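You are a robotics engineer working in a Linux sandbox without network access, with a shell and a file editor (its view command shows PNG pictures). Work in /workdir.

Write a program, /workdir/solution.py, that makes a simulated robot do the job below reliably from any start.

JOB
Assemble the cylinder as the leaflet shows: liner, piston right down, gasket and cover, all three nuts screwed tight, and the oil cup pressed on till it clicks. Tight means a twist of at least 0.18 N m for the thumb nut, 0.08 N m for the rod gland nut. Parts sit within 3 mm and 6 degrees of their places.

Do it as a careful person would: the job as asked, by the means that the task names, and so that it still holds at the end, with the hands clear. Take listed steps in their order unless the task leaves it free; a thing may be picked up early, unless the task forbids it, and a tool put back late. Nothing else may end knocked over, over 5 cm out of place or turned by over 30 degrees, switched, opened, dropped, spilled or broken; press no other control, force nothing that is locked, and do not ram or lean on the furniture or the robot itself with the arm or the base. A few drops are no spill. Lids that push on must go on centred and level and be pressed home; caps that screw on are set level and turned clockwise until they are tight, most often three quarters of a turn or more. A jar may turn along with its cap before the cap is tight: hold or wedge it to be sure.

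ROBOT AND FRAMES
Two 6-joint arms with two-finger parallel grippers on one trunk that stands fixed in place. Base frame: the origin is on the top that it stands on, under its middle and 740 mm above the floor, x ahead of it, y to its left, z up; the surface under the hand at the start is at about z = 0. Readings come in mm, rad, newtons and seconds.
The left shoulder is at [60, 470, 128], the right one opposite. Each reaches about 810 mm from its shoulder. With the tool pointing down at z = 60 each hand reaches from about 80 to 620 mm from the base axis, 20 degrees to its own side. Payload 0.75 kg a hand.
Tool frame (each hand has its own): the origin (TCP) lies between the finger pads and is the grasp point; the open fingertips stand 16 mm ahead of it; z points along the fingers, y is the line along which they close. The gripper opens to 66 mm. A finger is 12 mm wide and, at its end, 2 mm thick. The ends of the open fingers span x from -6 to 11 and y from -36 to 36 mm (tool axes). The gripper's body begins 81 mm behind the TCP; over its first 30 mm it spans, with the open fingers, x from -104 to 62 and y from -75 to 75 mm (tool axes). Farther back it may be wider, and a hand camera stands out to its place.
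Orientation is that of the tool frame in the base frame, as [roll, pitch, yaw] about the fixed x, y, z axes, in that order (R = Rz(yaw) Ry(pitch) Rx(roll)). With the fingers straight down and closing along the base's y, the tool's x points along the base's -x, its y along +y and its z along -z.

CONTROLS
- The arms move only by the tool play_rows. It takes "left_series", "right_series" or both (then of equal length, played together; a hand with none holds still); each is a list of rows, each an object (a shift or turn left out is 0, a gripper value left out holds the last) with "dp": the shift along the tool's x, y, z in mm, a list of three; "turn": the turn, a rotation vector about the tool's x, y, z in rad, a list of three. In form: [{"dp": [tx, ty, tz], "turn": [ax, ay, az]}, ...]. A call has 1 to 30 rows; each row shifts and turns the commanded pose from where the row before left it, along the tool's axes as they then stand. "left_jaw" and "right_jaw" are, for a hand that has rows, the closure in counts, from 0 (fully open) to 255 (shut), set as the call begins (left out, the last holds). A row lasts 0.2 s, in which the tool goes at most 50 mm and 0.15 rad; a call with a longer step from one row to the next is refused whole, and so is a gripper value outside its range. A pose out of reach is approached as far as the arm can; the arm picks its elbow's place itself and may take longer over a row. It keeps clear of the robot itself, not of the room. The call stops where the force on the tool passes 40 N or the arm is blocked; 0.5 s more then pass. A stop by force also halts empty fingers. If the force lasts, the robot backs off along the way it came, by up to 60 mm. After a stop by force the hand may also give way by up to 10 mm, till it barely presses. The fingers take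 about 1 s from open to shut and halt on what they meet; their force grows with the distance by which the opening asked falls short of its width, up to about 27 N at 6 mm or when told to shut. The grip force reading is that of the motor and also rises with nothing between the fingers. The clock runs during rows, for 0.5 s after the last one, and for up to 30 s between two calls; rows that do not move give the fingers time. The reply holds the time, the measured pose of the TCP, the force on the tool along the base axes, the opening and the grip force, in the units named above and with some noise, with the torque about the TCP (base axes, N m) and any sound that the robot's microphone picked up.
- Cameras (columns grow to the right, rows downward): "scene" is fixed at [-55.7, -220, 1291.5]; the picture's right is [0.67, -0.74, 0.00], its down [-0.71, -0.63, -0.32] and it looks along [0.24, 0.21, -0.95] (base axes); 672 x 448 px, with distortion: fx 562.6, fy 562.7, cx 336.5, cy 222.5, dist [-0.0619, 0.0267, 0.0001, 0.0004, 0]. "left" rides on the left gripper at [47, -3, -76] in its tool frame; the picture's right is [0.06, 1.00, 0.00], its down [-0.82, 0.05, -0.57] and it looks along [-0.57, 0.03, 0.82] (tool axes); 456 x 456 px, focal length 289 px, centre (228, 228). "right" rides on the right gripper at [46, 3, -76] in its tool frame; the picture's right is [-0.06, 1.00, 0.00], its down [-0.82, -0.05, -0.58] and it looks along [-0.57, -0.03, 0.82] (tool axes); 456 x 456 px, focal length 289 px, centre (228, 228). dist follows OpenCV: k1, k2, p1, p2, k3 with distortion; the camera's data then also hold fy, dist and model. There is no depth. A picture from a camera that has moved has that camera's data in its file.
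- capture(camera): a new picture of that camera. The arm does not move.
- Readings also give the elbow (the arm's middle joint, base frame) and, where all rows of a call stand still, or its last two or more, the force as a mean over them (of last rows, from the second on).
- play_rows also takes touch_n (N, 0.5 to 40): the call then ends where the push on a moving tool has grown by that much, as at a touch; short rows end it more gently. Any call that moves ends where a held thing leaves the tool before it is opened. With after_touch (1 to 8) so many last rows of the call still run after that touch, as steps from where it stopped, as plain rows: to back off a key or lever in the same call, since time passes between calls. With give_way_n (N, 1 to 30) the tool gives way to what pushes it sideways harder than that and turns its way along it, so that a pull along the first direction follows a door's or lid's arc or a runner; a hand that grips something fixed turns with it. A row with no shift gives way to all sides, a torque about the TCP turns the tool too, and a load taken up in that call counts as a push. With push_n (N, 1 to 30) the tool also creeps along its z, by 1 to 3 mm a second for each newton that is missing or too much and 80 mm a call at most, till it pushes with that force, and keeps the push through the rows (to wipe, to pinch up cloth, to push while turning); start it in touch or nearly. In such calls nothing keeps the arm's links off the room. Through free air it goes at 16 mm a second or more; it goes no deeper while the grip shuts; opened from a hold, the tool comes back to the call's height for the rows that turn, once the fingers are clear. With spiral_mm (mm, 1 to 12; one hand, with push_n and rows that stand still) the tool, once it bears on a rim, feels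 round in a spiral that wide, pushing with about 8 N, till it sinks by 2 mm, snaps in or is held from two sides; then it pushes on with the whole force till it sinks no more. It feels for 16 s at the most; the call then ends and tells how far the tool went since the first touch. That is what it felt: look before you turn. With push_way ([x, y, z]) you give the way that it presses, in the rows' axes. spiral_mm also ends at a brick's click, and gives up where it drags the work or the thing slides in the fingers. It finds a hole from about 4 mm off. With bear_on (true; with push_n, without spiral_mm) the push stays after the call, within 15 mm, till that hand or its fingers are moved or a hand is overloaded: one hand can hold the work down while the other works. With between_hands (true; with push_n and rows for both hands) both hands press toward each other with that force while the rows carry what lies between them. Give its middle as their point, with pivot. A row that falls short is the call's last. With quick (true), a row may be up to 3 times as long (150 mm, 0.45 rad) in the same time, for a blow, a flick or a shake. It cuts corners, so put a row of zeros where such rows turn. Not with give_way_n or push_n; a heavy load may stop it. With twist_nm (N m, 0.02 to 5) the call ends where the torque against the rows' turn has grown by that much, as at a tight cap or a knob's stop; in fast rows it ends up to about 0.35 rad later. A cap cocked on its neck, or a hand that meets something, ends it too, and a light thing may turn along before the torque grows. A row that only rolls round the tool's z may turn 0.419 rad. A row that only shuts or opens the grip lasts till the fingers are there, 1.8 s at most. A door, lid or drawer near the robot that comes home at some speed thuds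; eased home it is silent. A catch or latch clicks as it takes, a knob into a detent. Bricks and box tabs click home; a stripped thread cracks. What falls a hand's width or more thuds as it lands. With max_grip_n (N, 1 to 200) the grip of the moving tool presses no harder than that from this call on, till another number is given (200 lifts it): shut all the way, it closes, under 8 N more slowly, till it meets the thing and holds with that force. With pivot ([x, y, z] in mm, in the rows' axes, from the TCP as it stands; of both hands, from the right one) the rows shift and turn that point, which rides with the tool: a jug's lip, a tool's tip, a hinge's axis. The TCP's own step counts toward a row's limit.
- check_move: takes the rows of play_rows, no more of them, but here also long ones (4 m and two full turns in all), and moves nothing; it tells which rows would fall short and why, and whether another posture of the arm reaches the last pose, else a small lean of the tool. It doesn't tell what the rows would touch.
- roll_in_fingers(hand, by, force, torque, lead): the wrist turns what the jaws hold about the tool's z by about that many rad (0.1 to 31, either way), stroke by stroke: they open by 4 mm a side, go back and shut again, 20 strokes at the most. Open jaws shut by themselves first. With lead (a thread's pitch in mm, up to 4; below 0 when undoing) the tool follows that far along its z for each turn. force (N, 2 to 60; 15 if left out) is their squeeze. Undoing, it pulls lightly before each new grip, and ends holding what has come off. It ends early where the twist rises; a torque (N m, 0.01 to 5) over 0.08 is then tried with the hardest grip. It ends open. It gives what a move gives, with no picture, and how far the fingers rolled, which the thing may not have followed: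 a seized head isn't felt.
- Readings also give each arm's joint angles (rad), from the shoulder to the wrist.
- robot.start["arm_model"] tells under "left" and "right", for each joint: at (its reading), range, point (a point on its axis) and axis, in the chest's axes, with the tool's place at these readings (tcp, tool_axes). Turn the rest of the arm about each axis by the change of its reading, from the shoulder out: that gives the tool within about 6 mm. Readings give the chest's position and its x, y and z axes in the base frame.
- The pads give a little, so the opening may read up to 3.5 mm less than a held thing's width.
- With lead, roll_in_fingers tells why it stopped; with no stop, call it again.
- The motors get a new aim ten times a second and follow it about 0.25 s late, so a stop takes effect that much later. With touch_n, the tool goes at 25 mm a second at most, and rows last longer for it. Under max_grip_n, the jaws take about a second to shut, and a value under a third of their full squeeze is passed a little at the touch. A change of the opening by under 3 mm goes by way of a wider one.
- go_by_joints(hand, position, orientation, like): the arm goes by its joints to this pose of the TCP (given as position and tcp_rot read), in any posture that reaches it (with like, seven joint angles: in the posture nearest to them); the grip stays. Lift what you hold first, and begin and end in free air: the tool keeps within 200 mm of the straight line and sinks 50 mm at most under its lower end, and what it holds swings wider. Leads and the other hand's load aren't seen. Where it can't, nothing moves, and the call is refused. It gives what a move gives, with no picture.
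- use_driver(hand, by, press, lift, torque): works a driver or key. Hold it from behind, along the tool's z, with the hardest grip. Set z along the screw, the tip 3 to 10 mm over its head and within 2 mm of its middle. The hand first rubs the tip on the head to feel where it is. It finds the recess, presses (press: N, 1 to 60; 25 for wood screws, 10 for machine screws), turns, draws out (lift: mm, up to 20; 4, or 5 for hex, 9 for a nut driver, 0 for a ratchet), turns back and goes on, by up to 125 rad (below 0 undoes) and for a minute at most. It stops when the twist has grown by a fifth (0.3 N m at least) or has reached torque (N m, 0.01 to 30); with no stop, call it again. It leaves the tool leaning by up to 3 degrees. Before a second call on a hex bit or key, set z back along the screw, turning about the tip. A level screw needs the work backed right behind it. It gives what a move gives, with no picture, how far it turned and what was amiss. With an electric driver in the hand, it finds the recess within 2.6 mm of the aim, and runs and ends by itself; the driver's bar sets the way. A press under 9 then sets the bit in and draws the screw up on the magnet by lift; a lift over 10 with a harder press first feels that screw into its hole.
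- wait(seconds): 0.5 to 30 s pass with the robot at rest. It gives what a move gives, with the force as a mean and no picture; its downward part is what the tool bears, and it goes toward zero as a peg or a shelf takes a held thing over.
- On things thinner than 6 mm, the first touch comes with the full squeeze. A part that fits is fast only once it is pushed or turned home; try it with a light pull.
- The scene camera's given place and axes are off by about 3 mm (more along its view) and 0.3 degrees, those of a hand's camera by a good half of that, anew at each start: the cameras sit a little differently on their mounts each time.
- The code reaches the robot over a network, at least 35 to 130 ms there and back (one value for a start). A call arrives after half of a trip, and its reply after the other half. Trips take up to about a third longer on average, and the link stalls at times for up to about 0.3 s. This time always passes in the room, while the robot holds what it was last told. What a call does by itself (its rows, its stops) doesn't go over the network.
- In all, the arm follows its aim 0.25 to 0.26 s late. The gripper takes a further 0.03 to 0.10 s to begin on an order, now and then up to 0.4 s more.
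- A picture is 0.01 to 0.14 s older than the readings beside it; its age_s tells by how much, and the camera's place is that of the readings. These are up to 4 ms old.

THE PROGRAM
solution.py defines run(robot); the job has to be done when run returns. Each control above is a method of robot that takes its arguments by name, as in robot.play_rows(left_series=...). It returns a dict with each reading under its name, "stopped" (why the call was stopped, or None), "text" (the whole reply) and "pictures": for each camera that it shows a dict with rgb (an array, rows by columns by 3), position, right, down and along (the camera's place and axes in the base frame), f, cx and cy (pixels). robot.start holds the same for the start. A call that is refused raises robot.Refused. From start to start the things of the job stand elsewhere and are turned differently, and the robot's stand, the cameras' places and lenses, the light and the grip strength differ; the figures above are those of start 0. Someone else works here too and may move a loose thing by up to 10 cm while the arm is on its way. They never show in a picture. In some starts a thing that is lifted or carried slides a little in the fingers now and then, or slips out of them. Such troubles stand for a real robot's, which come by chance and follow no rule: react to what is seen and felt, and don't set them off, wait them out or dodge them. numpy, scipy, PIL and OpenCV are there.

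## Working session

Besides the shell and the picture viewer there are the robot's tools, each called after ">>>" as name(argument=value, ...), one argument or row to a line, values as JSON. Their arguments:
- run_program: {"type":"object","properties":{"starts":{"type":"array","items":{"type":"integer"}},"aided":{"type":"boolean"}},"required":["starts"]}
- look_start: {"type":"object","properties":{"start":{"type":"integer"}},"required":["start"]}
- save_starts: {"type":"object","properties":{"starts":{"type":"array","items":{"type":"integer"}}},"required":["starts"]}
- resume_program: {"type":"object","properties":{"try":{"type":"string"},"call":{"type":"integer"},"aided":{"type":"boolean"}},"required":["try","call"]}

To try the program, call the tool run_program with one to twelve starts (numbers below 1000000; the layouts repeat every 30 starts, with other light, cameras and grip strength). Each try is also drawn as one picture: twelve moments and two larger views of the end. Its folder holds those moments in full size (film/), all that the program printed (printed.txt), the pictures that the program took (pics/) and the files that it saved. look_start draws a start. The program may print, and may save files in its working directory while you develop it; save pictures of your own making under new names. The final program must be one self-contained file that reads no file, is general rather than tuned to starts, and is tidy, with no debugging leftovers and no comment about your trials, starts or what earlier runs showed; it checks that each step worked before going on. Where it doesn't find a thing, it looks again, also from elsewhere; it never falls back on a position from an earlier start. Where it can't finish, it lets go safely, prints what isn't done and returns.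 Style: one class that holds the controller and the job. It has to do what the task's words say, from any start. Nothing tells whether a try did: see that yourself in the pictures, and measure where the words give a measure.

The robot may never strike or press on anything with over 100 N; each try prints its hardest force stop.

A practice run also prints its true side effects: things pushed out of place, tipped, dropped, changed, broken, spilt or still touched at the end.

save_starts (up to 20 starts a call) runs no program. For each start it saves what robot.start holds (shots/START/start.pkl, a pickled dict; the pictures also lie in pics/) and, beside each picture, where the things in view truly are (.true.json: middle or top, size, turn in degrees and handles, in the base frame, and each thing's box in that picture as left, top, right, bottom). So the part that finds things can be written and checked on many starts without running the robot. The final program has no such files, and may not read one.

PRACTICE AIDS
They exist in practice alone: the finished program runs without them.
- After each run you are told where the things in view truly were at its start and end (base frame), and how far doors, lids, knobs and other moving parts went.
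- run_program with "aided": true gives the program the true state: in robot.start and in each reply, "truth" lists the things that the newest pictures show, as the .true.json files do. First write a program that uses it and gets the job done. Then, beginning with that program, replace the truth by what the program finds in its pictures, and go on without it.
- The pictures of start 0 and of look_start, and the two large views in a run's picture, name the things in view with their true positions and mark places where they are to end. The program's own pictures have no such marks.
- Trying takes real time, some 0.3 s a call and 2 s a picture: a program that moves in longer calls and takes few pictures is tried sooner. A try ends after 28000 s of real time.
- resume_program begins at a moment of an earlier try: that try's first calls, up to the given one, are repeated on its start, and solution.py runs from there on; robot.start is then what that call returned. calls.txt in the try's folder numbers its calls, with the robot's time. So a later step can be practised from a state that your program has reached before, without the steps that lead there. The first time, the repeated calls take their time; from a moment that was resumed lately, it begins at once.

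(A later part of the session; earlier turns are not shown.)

View /workdir/v/m.png

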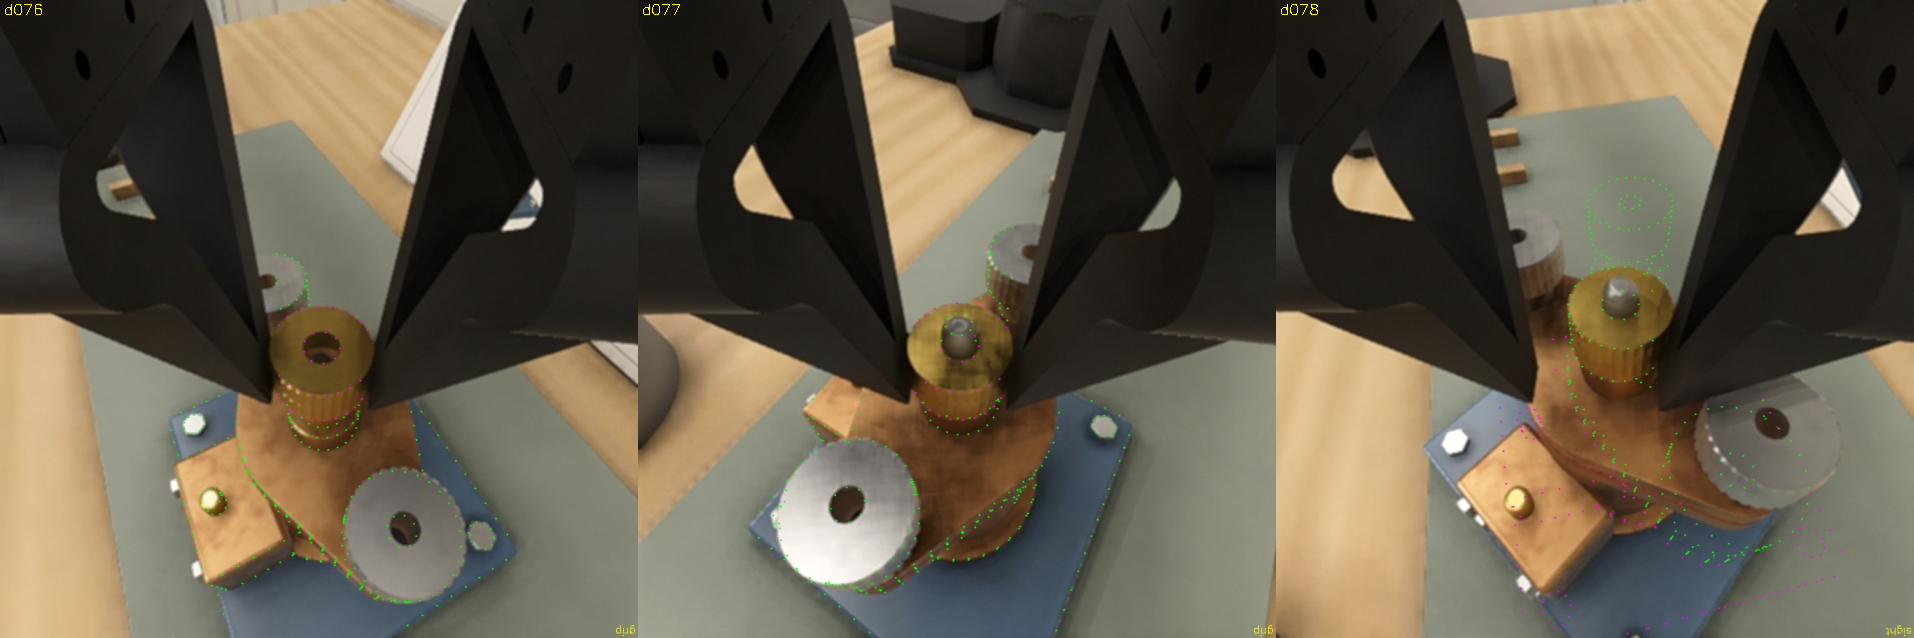

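```bash
cd /workdir && wc -l src/*.py && cat src/a_geometry.py src/b_shapes.py src/c_vision.py
```

```text
   92 src/a_geometry.py
  193 src/b_shapes.py
  264 src/c_vision.py
  109 src/d_kinematics.py
   61 src/e_parts.py
  210 src/f_moving.py
  221 src/g_looking.py
  100 src/h_planning.py
  292 src/i_handling.py
 1542 total
"""Assembles the model engine cylinder: liner, piston, gasket, cover, three nuts and oil cup.

Every thing is found by fitting its outline to the edges in the pictures. The casting and its
board serve as a gauge, against which each arm's readings are corrected as the work goes on.
Lengths are in mm, angles in rad; a pose is a 4 x 4 matrix, a twist is a shift and a turn.
"""
import itertools
from types import SimpleNamespace as Record

import cv2
import numpy as np
from scipy.sparse.csgraph import dijkstra
from scipy.spatial import ConvexHull
from scipy.spatial.transform import Rotation

X, Y, Z = np.eye(3)
DEG = np.pi / 180


# ---------------------------------------------------------------------------- poses

def unit(v):
    v = np.asarray(v, float)
    return v / np.maximum(np.linalg.norm(v, axis=-1, keepdims=True), 1e-12)


def shift(by):
    by = np.asarray(by, float)
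    pose = np.tile(np.eye(4), by.shape[:-1] + (1, 1))
    pose[..., :3, 3] = by
    return pose


def turn(vector):
    vector = np.asarray(vector, float)
    pose = shift(np.zeros_like(vector))
    matrices = Rotation.from_rotvec(vector.reshape(-1, 3)).as_matrix()
    pose[..., :3, :3] = matrices.reshape(vector.shape + (3,))
    return pose


def about(axis, angle):
    return turn(np.multiply.outer(angle, axis))


def along(axis, length):
    return shift(np.multiply.outer(length, axis))


def inverse(pose):
    return np.linalg.inv(pose)


def carry(pose, points):
    """The points (n x 3), given in the pose's frame, in the outer frame."""
    return np.asarray(points, float) @ np.swapaxes(pose[..., :3, :3], -1, -2) + pose[..., None, :3, 3]


def twist(start, end):
    """The shift and the turn, both in the outer frame's axes, that lead from start to end."""
    relative = end[..., :3, :3] @ np.swapaxes(start[..., :3, :3], -1, -2)
    vector = Rotation.from_matrix(relative.reshape(-1, 3, 3)).as_rotvec()
    return np.concatenate([end[..., :3, 3] - start[..., :3, 3], vector.reshape(relative.shape[:-1])], -1)


def twisted(pose, by):
    moved = turn(by[..., 3:]) @ pose
    moved[..., :3, 3] = pose[:3, 3] + by[..., :3]
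    return moved


def swing(start, end):
    """The shortest turn that takes one direction into another."""
    axis = np.cross(start, end)
    if np.linalg.norm(axis) < 1e-9:
        axis = np.cross(start, X if abs(start[0]) < 0.9 else Y)
    return about(unit(axis), np.arccos(np.clip(np.dot(start, end), -1, 1)))


def tilt(pose):
    return np.arccos(np.clip(pose[..., 2, 2], -1, 1))


def stiffness(spreads, pose=np.eye(4)):
    """The information matrix of a twist with these spreads along and about the pose's axes."""
    axes = np.kron(np.eye(2), pose[:3, :3])
    return axes @ np.diag(np.asarray(spreads, float) ** -2) @ axes.T


DOWN = about(Y, np.pi)


# ---------------------------------------------------------------------------- shapes
# A shape has edge points (place, tangent and the normal of the face that must be in view), round
# flanks whose outline depends on the eye, and convex solids (planes) that hide and obstruct.

def piece(edges=(), flanks=(), corners=None):
    solids = [] if corners is None else [np.unique(ConvexHull(corners).equations.round(5), axis=0)]
    return Record(edges=list(edges), flanks=list(flanks), solids=solids,
                  corners=[] if corners is None else [np.asarray(corners, float)])


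def shape(*pieces):
    blocks = [c for p in pieces for c in p.corners]
    return Record(edges=np.vstack([e for p in pieces for e in p.edges] or [np.zeros((0, 9))]),
                  flanks=[f for p in pieces for f in p.flanks],
                  solids=[s for p in pieces for s in p.solids],
                  blocks=blocks, low=np.vstack(blocks).min(0), high=np.vstack(blocks).max(0))


def edge(points, tangents, normal=(0, 0, 0)):
    return np.hstack(np.broadcast_arrays(points, unit(tangents), np.asarray(normal, float)))


def line(start, end, count, normal=(0, 0, 0)):
    return edge(np.linspace(start, end, count + 2)[1:-1], np.subtract(end, start), normal)


def arc(radius, z, angles, at=(0, 0), normal=(0, 0, 0)):
    out = np.c_[np.cos(angles), np.sin(angles), 0 * angles]
    return edge(radius * out + [*at, z], np.cross(Z, out), normal)


def ring(radius, z, at=(0, 0), normal=(0, 0, 0), count=None):
    count = count or int(np.clip(2.2 * radius, 8, 36))
    return arc(radius, z, np.arange(count) * 2 * np.pi / count, at, normal)


def hole(radius, z, at=(0, 0), facing=1):
    return piece([ring(radius, z, at, facing * Z)])


def shoulder(radius, z, slope):
    """A blunt ring where a taper meets a cylinder, which shows only as part of the outline."""
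    inward = -ring(1, 0, count=20)[:, :3]
    return piece([ring(radius, z, normal=inward + rise * Z, count=20) for rise in (0, slope)])


def cone(r0, z0, r1, z1, at=(0, 0), rims=(True, True), flank=None):
    ends = ((r0, z0), (r1, z1))
    count = int((z1 - z0) / 3.5) if flank is None else flank
    corners = np.vstack([arc(r, z, np.arange(16) * np.pi / 8, at)[:, :3] for r, z in ends])
    return piece([ring(r, z, at) for (r, z), shown in zip(ends, rims) if shown],
                 [(r0, z0, r1, z1, np.array(at, float), count)] if count else [], corners)


def box(x0, x1, y0, y1, z0, z1, pitch=8, uprights=0, rims=(True, True)):
    plan = [(x0, y0), (x1, y0), (x1, y1), (x0, y1)]
    edges = [line((*a, z), (*b, z), int(np.linalg.norm(np.subtract(a, b)) / pitch))
             for a, b in zip(plan, plan[1:] + plan[:1]) for z, shown in zip((z0, z1), rims) if shown]
    edges += [line((*a, z0), (*a, z1), uprights) for a in plan if uprights]
    return piece(edges, corners=[(*a, z) for a in plan for z in (z0, z1)])


def lozenge(z0, z1, rims=(True, True), waist=28.0, ear=12.0, span=40.0):
    """The outline that flange, gasket and cover share, long along y."""
    side = np.arcsin((waist - ear) / span)
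    levels = []
    for z in (z0, z1):
        half = [arc(waist, z, np.linspace(-side, side, 6)),
                arc(ear, z, np.linspace(side, np.pi - side, 7), (0, span))]
        half += [line(half[0][-1, :3] * [s, 1, 1], half[1][0, :3] * [s, 1, 1], 7) for s in (1, -1)]
        half = np.vstack(half)
        levels.append(np.vstack([half, half * np.tile([-1, -1, 1], 3)]))
    return piece([level for level, shown in zip(levels, rims) if shown], corners=np.vstack(levels)[:, :3])


STUDS = ((0, 40), (0, -40))
NIPPLE = (-42.8, 0)
BOARD_TOP = 9.0
# The board's frame is that of the casting as it stands at first.
BOARD = shape(box(-95, 125, -320.2, 320.2, -BOARD_TOP, 0, pitch=11, rims=(False, True)))
WALL = shape(box(400, 900, -900, 900, -100, 900, rims=(False, False)))
GASKET_REST = shape(box(-52, -28, 214, 276, 0, 12))
REST_BLOCKS = shape(box(-52, -28, 214, 222, 0, 12), box(-52, -28, 268, 276, 0, 12))
CASTING = shape(
    box(-57.7, 57.7, -61.6, 61.6, 0, 9.9, pitch=7),
    *[cone(4.95, 9.9, 4.95, 14.9, (x, y), (False, True), 0) for x in (-46, 46) for y in (-50, 50)],
    cone(33, 9.9, 33, 14, flank=0),
    cone(26.8, 14, 26.8, 62.5, rims=(False, False), flank=8),
    lozenge(62.5, 70.1), hole(20.55, 70.1),
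    *[cone(2.65, 70.1, 2.65, 87.2, at) for at in STUDS],
    box(-53.2, -15, -21.3, 21.3, 9.9, 47.3, pitch=6, uprights=4),
    cone(3.4, 47.3, 3.4, 56.9, NIPPLE))
POST = shape(cone(48, 0, 48, 70), cone(28, 0, 28, 700))
ARM_BASE = shape(cone(108, 0, 108, 20), cone(60, 0, 60, 110))
# The leaflet's frame lies under the middle of its lower edge; the sheet leans back along x.
LEAFLET = shape(piece([*[line((x, -210.4, z), (x, 210.4, z), 40) for x, z in ((0.5, 5.8), (150.5, 266))],
                       *[line((0.5, y, 5.8), (150.5, y, 266), 30) for y in (-210.4, 210.4)]],
                      corners=[(x, y, z) for y in (-210.4, 210.4) for x, z in ((1, 0), (0.5, 5.8), (150.5, 266), (193, 0))]))

LINER = shape(cone(18.85, 0, 18.85, 55.5), hole(16.4, 55.5), hole(16.4, 0, facing=-1))
PISTON = shape(cone(14.9, 0, 14.9, 14.2), cone(4, 14.2, 4, 97, rims=(True, False)),
               cone(4, 97, 3, 99.5, rims=(False, True)))
GASKET = shape(lozenge(0, 2), *[hole(r, z, at, facing) for z, facing in ((0, -1), (2, 1))
                                for r, at in ((16, (0, 0)), (3.4, STUDS[0]), (3.4, STUDS[1]))])
COVER = shape(lozenge(0, 6.7), cone(10.8, 6.7, 10.8, 17.05), cone(7.75, 17.05, 7.75, 24.8), hole(4.3, 24.8),
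              *[hole(3.35, z, at, facing) for at in STUDS for z, facing in ((0, -1), (6.7, 1))])
THUMB_NUT = shape(cone(7.9, 0, 7.9, 12.2, rims=(True, False)), cone(12.7, 12.2, 12.7, 25, flank=5),
                  hole(3.2, 25), hole(3.2, 0, facing=-1))
GLAND_NUT = shape(cone(12.1, 0, 12.1, 14.9, flank=5), hole(4.3, 14.9), hole(8.2, 0, facing=-1))
OIL_CUP = shape(cone(6.8, 0, 6.8, 8.8, rims=(True, False), flank=4), hole(4.9, 0, facing=-1),
                cone(6.8, 8.8, 9.4, 12.6, rims=(False, False), flank=2), shoulder(9.4, 12.6, 0.68),
                cone(9.4, 12.6, 9.4, 26, rims=(False, False), flank=6),
                cone(9.96, 26, 9.96, 28.8, rims=(False, True)),
                cone(9.96, 28.8, 3, 31, rims=(False, False)))

# Sections of a finger: depth along the tool's z, its extent in x, and its thickness.
FINGER = np.array([(16, -2.5, 7.4, 1.7), (-20, -14.2, 15.4, 15.7), (-40, -20.7, 21.8, 20.2),
                   (-62, -28, 22, 24)])
FINGERTIP = FINGER[0, 0]
FULL_GAP = 66.0


def finger_edges(gap):
    """The fingers' edges that their own camera sees against the scene."""
    lines = [((-2.5, 0, 16), (-20.7, 5, -40), 30), ((-2.5, 0, 16), (7.4, 0, 16), 8),
             ((7.4, 1.66, 16), (15.4, 15.7, -20), 24)]
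    edges = [line((a[0], s * (gap / 2 + a[1]), a[2]), (b[0], s * (gap / 2 + b[1]), b[2]), count)
             for s in (1, -1) for a, b, count in lines]
    return shape(Record(edges=edges, flanks=[], solids=[], corners=[e[:, :3] for e in edges]))


def finger_blocks(gap):
    """The corners of the convex blocks that the fingers and their slides fill."""
    blade = [(x, y, z) for z, far, near, thick in FINGER for x in (far, near) for y in (0, thick)]
    slide = [(x, y, z) for x in (-28, 22.5) for y in (10, 150) for z in (-62, -37)]
    return [(np.array(block) + Y * gap / 2) * [1, s, 1] for block in (blade, slide) for s in (1, -1)]


def hand_spheres(gap):
    """Spheres (x, y, z, radius) in the tool frame that cover fingers, gripper and cameras."""
    spheres = []
    for z in (16, 11, 5, -2, -10, -20, -32, -46):
        far, near, thick = (np.interp(-z, -FINGER[:, 0], FINGER[:, k]) for k in (1, 2, 3))
        spheres += [(x, s * (gap / 2 + y), z, 0) for s in (1, -1) for y in (0, thick)
                    for x in np.linspace(far, near, 3 if z > 0 else 4)]
    spheres += [(0, s * (gap / 2 + 14), -64, 24) for s in (1, -1)]
    spheres += [(x, y, -92, 17) for x in (-15, 15) for y in (-64, -32, 0, 32, 64)]
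    spheres += [(x, y, -104, 22) for x in (-86, -54) for y in (-10, 10)]
    spheres += [(49, 0, -83, 18), (-82, 0, -126, 29), (-45, 0, -135, 35),
                (0, 0, -135, 45), (0, 0, -170, 42), (0, 0, -205, 45)]
    return np.array(spheres, float)


def displaced(form, pose):
    """A shape of one level block, moved to this pose."""
    points, tangents = carry(pose, form.edges[:, :3]), form.edges[:, 3:6] @ pose[:3, :3].T
    return shape(piece([edge(points, tangents)], corners=carry(pose, form.blocks[0])))


def depth_outside(form, pose, points):
    """How far the points lie outside the shape; a lower bound, and below 0 inside."""
    local = carry(inverse(pose), points)
    return np.maximum(np.maximum(form.low - local, local - form.high).max(1),
                      np.min([(s[:, :3] @ local.T + s[:, 3:]).max(0) for s in form.solids], axis=0))


def hidden(form, points, eye):
    """Which of the points the shape hides from the eye, all in the shape's frame."""
    result = np.zeros(len(points), bool)
    for solid in form.solids:
        room = -0.3 - solid[:, 3] - points @ solid[:, :3].T
        rate = (eye - points) @ solid[:, :3].T
        meets = room / np.where(rate == 0, 1e-12, rate)
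        result |= (np.where(rate < 0, meets, 0).max(1).clip(0) < np.where(rate >= 0, meets, 1).min(1).clip(None, 1))
    return result


def outline(form, eye):
    """The points and tangents of the shape's edges that show from the eye."""
    edges = [form.edges]
    for r0, z0, r1, z1, at, count in form.flanks:
        toward, slope = eye[:2] - at, (r1 - r0) / (z1 - z0)
        cosine = (r0 + slope * (eye[2] - z0)) / max(np.hypot(*toward), 1e-6)
        if abs(cosine) < 1:
            for angle in np.arctan2(toward[1], toward[0]) + np.arccos(cosine) * np.array([1, -1]):
                out = np.array([np.cos(angle), np.sin(angle)])
                edges.append(line((*(at + r0 * out), z0), (*(at + r1 * out), z1), count))
    edges = np.vstack(edges)
    edges = edges[((eye - edges[:, :3]) * edges[:, 6:]).sum(1) >= 0]
    edges = edges[~hidden(form, edges[:, :3], eye)]
    return edges[:, :3], edges[:, 3:6]


# ---------------------------------------------------------------------------- pictures

MARGIN = 64
LEVEL = stiffness([20, 20, 0.01, 1e-5, 1e-5, 0.2])


def make_view(picture):
    pose = shift(picture["position"])
    u, _, v = np.linalg.svd(np.c_[picture["right"], picture["down"], picture["along"]])
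    pose[:3, :3] = u @ v
    distorted = picture.get("dist") is not None
    tones = np.sqrt(picture["rgb"].astype(np.float32) + 10) * 16
    return Record(rgb=picture["rgb"], image=cv2.GaussianBlur(tones, (0, 0), 0.7), pose=pose, focal=picture["f"],
                  centre=np.array([picture["cx"], picture["cy"]]) - (0 if distorted else 0.5),
                  dist=picture["dist"][:2] if distorted else (0, 0),
                  free=np.ones(tones.shape[:2], bool), blockers=[], maps=None)


def pixels(view, points):
    """Where points in the camera's frame show in the picture."""
    flat = points[..., :2] / np.maximum(points[..., 2:], 1e-3)
    square = np.minimum((flat * flat).sum(-1, keepdims=True), 1)
    return flat * (1 + view.dist[0] * square + view.dist[1] * square ** 2) * view.focal + view.centre


def project(view, points):
    return pixels(view, carry(inverse(view.pose), points))


def is_free(view, spots, border=1):
    height, width = view.free.shape
    inside = ((spots > border) & (spots < [width - 1 - border, height - 1 - border])).all(-1)
    index = np.where(inside[..., None], spots, 0).round().astype(int)
    return inside & view.free[index[..., 1], index[..., 0]]


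def visible_edges(view, form, pose, blockers=()):
    """The outline points that can show: their places, pixels and normals in the picture."""
    eye = view.pose[:3, 3]
    points, tangents = outline(form, carry(inverse(pose), [eye])[0])
    local = inverse(view.pose) @ pose
    seen = carry(local, points)
    spots = pixels(view, seen)
    ahead = unit(pixels(view, carry(local, points + 0.05 * tangents)) - spots)
    points = carry(pose, points)
    shown = (seen[:, 2] > 15) & is_free(view, spots, 3)
    for other, where in [*view.blockers, *blockers]:
        into = inverse(where)
        shown[shown] = ~hidden(other, carry(into, points[shown]), carry(into, [eye])[0])
    return points[shown], spots[shown], ahead[shown, ::-1] * [1, -1]


def edge_candidates(view, spots, normals, reach):
    """The offsets and strengths of the four strongest edges along each normal."""
    steps = np.arange(-reach - 1, reach + 1.01, 0.5)
    grid = spots[:, None] + steps[:, None] * normals[:, None]
    aside = (normals[:, ::-1] * [1, -1])[:, None]
    tones = sum(cv2.remap(view.image, (grid + k * aside).astype(np.float32), None, cv2.INTER_LINEAR,
                          borderMode=cv2.BORDER_REPLICATE) for k in (-1.5, 0, 1.5))
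    slope = np.linalg.norm(tones[:, 4:] - tones[:, :-4], axis=2) / 6 * is_free(view, grid[:, 2:-2])
    before, here, after = slope[:, :-2], slope[:, 1:-1], slope[:, 2:]
    strength = np.where((here > before) & (here >= after) & (before > 0) & (after > 0), here, 0)
    offset = steps[3:-3] + 0.25 * np.clip((before - after) / np.minimum(before - 2 * here + after, -1e-6), -2, 2)
    best = np.argsort(-strength, 1)[:, :4]
    return np.take_along_axis(offset, best, 1), np.take_along_axis(strength, best, 1)


def associate(offsets, strengths, expected, spread):
    """Each point's likely edge offset, and how much it is trusted (0 to 1)."""
    weights = strengths ** 2 / (strengths ** 2 + 36) * np.sqrt(strengths / 6)
    weights = weights * np.exp(-0.5 * ((offsets - expected[:, None]) / spread) ** 2)
    total = weights.sum(1)
    return (weights * offsets).sum(1) / (total + 1e-9), total / (total + 0.15)


def fit(views, forms, pose, prior, reaches=(5, 3, 2.5), blockers=(), anchor=None):
    """Moves the shapes, which share a pose, onto the pictures' edges; the prior ties it to the anchor."""
    anchor = pose if anchor is None else anchor
    for reach in reaches:
        rows = []
        for view, form in itertools.product(views, forms):
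            points, spots, normals = visible_edges(view, form, pose, [
                *blockers, *((other, pose) for other in forms if other is not form)])
            if len(points):
                seen = carry(inverse(view.pose), points)
                pull = view.focal / seen[:, 2:] * np.c_[normals, -(normals * seen[:, :2]).sum(1) / seen[:, 2]]
                pull = pull @ view.pose[:3, :3].T
                rows.append(np.hstack([pull, np.cross(points - pose[:3, 3], pull),
                                       *edge_candidates(view, spots, normals, reach)]))
        if sum(map(len, rows)) < 8:
            return Record(pose=pose, score=0.0, count=0, information=np.zeros((6, 6)))
        rates, offsets, strengths = np.split(np.vstack(rows), [6, 10], 1)
        step, back = np.zeros(6), prior @ twist(pose, anchor)
        for spread in np.geomspace(reach / 1.5, max(reach / 6, 0.7), 6):
            target, trust = associate(offsets, strengths, rates @ step, spread)
            weighted = rates.T * trust / max(spread, 1) ** 2
            step = np.linalg.solve(weighted @ rates + prior, weighted @ target + back)
        pose = twisted(pose, step)
    trust = associate(offsets, strengths, rates @ step, 0.7)[1]
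    return Record(pose=pose, score=trust.mean(), count=len(trust), information=rates.T * trust @ rates)


def edge_maps(view):
    """For eight directions of the normal, how well each pixel looks like such an edge."""
    if view.maps is None:
        smooth = cv2.GaussianBlur(view.image, (0, 0), 0.7)
        dx, dy = cv2.Sobel(smooth, -1, 1, 0) / 8, cv2.Sobel(smooth, -1, 0, 1) / 8
        view.contrast = size = np.sqrt((dx ** 2 + dy ** 2).sum(2))
        maps = []
        for angle in np.arange(8) * np.pi / 8:
            across = np.linalg.norm(dx * np.cos(angle) + dy * np.sin(angle), axis=2)
            value = np.where(view.free, (across / (size + 1.5)) ** 4 * size / (size + 3), 0.15)
            maps.append(np.pad(cv2.GaussianBlur(value, (0, 0), 1.0), MARGIN, constant_values=0.15))
        view.maps = np.array(maps, np.float32)
    return view.maps


def level_point(view, spots, height):
    """The points at this height that show at these pixels; far off for pixels above the horizon."""
    flat = (np.asarray(spots) - view.centre) / view.focal
    flat = flat / (1 + view.dist[0] * (flat * flat).sum(-1, keepdims=True))
    rays = np.insert(flat, 2, 1, axis=-1) @ view.pose[:3, :3].T
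    return view.pose[:3, 3] + rays * (height - view.pose[2, 3]) / np.minimum(rays[..., 2:], -0.01)


def match(view, form, pose, reach):
    """Slides the outline across the picture; tells the best score and the pose, moved level, that has it."""
    points, spots, normals = visible_edges(view, form, pose)
    if len(spots) < 12:
        return 0.0, pose
    size = 2 * reach + 1
    windows = np.lib.stride_tricks.sliding_window_view(edge_maps(view), (size, size), (1, 2))
    column, row = spots.round().astype(int).T + MARGIN - reach
    bins = np.round(np.arctan2(normals[:, 1], normals[:, 0]) * 8 / np.pi).astype(int) % 8
    scores = windows[bins, row, column].sum(0) / (len(spots) + 10)
    by = np.array(np.unravel_index(scores.argmax(), scores.shape))[::-1] - reach
    middle = points.mean(0)
    return scores.max(), shift(level_point(view, project(view, [middle])[0] + by, middle[2]) - middle) @ pose


def silhouette(view, blocks):
    """The pixels that convex blocks cover, each given by its corners in the base frame."""
    covered = np.zeros(view.free.shape, np.uint8)
    for block in blocks:
        seen = carry(inverse(view.pose), block)
        front, behind = seen[seen[:, 2] > 5], seen[seen[:, 2] <= 5]
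        cuts = front[:, None] + (behind - front[:, None]) * ((front[:, 2:] - 5) / (front[:, 2:] - behind[:, 2]))[..., None]
        if len(front):
            spots = pixels(view, np.vstack([front, cuts.reshape(-1, 3)]))
            cv2.fillConvexPoly(covered, cv2.convexHull(spots.round().astype(np.int32)), 1)
    return covered


def peaks(values, count, radius):
    """The columns and rows of the highest places, no two of them close together."""
    values, found = values.astype(np.float32), []
    for _ in range(count):
        _, top, _, place = cv2.minMaxLoc(values)
        if top <= 0:
            break
        found.append(place)
        cv2.circle(values, place, radius, 0, -1)
    return np.array(found, int).reshape(-1, 2)


def top_view(view, values, height):
    """Samples a map of the picture on a level grid over the work area, 3 mm apart."""
    grid = np.stack(np.meshgrid(np.arange(0.0, 720, 3), np.arange(-480, 480, 3), height), -1)[:, :, 0]
    spots = project(view, grid.reshape(-1, 3)).reshape(*grid.shape[:2], 2).astype(np.float32)
    return grid, cv2.remap(values.astype(np.float32), spots, None, cv2.INTER_LINEAR)


def spot_casting(view, forms):
    """Looks for the casting, and what else shares its frame, where the picture shows something like its blue foot."""
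    rgb = view.rgb.astype(np.float32)
    blue = (rgb[..., 2] - rgb[..., 0]) / (rgb.sum(2) + 60)
    grid, blue = top_view(view, np.clip(blue - np.percentile(blue, 75) - 0.05, 0, 0.1), 19)
    best = Record(score=0.0, count=0)
    for column, row in peaks(cv2.GaussianBlur(blue, (0, 0), 14), 5, 30):
        tries = [match(view, CASTING, shift([*grid[row, column, :2], BOARD_TOP]) @ about(Z, yaw), 30)
                 for yaw in np.arange(45) * 8 * DEG]
        for _, pose in sorted(tries, key=lambda t: -t[0])[:3]:
            found = fit([view], forms, fit([view], [CASTING], pose, LEVEL, (5, 3)).pose, LEVEL, (8, 5, 3, 2))
            if found.count > 150 and found.score > best.score:
                best = found
        if best.score > 0.7:
            break
    return best


def spot_leaflet(views, casting):
    """Looks for the leaflet beyond the board."""
    blockers = [(CASTING, casting)]
    tries = [match(views[0], LEAFLET, casting @ shift([ahead, aside, -BOARD_TOP]) @ about(Z, yaw * DEG), 22)
             for ahead in (160, 220, 280) for aside in (-160, -80, 0, 80, 160) for yaw in range(-21, 22, 2)]
    fits = [fit(views, [LEAFLET], pose, LEVEL, (8, 5, 3), blockers) for _, pose in sorted(tries, key=lambda t: -t[0])[:8]]
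    return max(fits, key=lambda found: found.score)


def clutter(views, known, board, count):
    """The places on the table where the pictures show most edges that no known thing accounts for."""
    total, weight = 0, 0.2
    for view in views:
        edge_maps(view)
        rim = silhouette(view, [carry(board, BOARD.blocks[0])]) > silhouette(
            view, [carry(board, BOARD.blocks[0] * [0.985, 0.995, 0])])
        covered = rim | silhouette(view, [carry(pose, block) for form, pose in known for block in form.blocks])
        plain = cv2.dilate(covered | ~view.free, np.ones((7, 7))) == 0
        grid, shown = top_view(view, plain, 16)
        shown *= np.exp(-(np.linalg.norm(grid - view.pose[:3, 3], axis=2) / 450) ** 4)
        total = total + shown * top_view(view, np.clip(view.contrast / 4 - 0.8, 0, 1), 16)[1]
        weight = weight + shown
    heaps = cv2.GaussianBlur(total / weight, (0, 0), 4.5)
    column, row = peaks((heaps - 0.05) * (heaps == cv2.dilate(heaps, np.ones((7, 7)))), count, 8).T
    return grid[row, column]


def attitudes(item, upright):
    """Turns of a part to try: standing, or else in any other way."""
    if not item.round:
        yaws = about(Z, np.arange(24) * 7.5 * DEG)
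        return yaws if upright else (yaws[:, None] @ turn([0 * X, 0.2 * X, -0.2 * X, 0.2 * Y, -0.2 * Y, np.pi * Y])).reshape(-1, 4, 4)
    if upright:
        return np.eye(4)[None]
    index = np.arange(420 if item.form.high[2] > 60 else 130)
    return about(Z, index * np.pi * (3 - np.sqrt(5))) @ about(Y, np.arccos(1 - 2 * (index + 0.5) / len(index)))


def loose(item, pose, spread):
    """A prior that lets a part shift by about spread mm, and turn to match."""
    return stiffness(np.array([1, 1, 1, 0.033, 0.033, 1e-3 if item.round else 0.033]) * spread, pose)


def evidence(found):
    return (found.score - 0.5) * found.count


def showing(views, place):
    """The views that show a place, the best first."""
    ranges = np.array([np.linalg.norm(view.pose[:3, 3] - place) for view in views])
    rooms = np.array([is_free(view, project(view, place + 20 * np.vstack([np.eye(3), -np.eye(3)]))).mean()
                      for view in views])
    return [views[k] for k in np.argsort(ranges / (rooms + 0.01) ** 2) if rooms[k] > 0.3 and ranges[k] < 520][:6]


def colour_suits(views, item, pose):
    """Tells steel from brass, copper and the red gasket."""
    blocks = [carry(pose, block) for block in item.form.blocks]
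    rgb = np.vstack([view.rgb[view.free & (silhouette(view, blocks) > 0)] for view in views]).astype(float)
    warmth = np.median((rgb[:, 0] - rgb[:, 2]) / (rgb[:, 0] + rgb[:, 2] + 20)) if len(rgb) else 0
    return warmth < 0.22 if item.name in ("liner", "thumb nut") else warmth > 0.16 or item.form is PISTON


def identify(views, item, place, turns, blockers):
    """The best fit of a part that rests about this place, in one of these turns."""
    views = showing(views, np.add(place, 15 * Z))
    poses = resting(item, place, turns)
    fits = [Record(score=0.0, count=0)]
    for view in views[:3]:
        reach = (14 + item.bulk * 0.8) * view.focal / np.linalg.norm(view.pose[:3, 3] - place)
        tries = sorted((match(view, item.form, pose, int(min(reach, MARGIN))) for pose in poses), key=lambda t: -t[0])
        fits += [fit(views, [item.form], pose, loose(item, pose, 6), (7, 4, 2.5), blockers)
                 for score, pose in tries[:1 + len(turns) // 40] if score > 0.17]
    return max([found for found in fits if found.count == 0 or colour_suits(views[:3], item, found.pose)], key=evidence)
```

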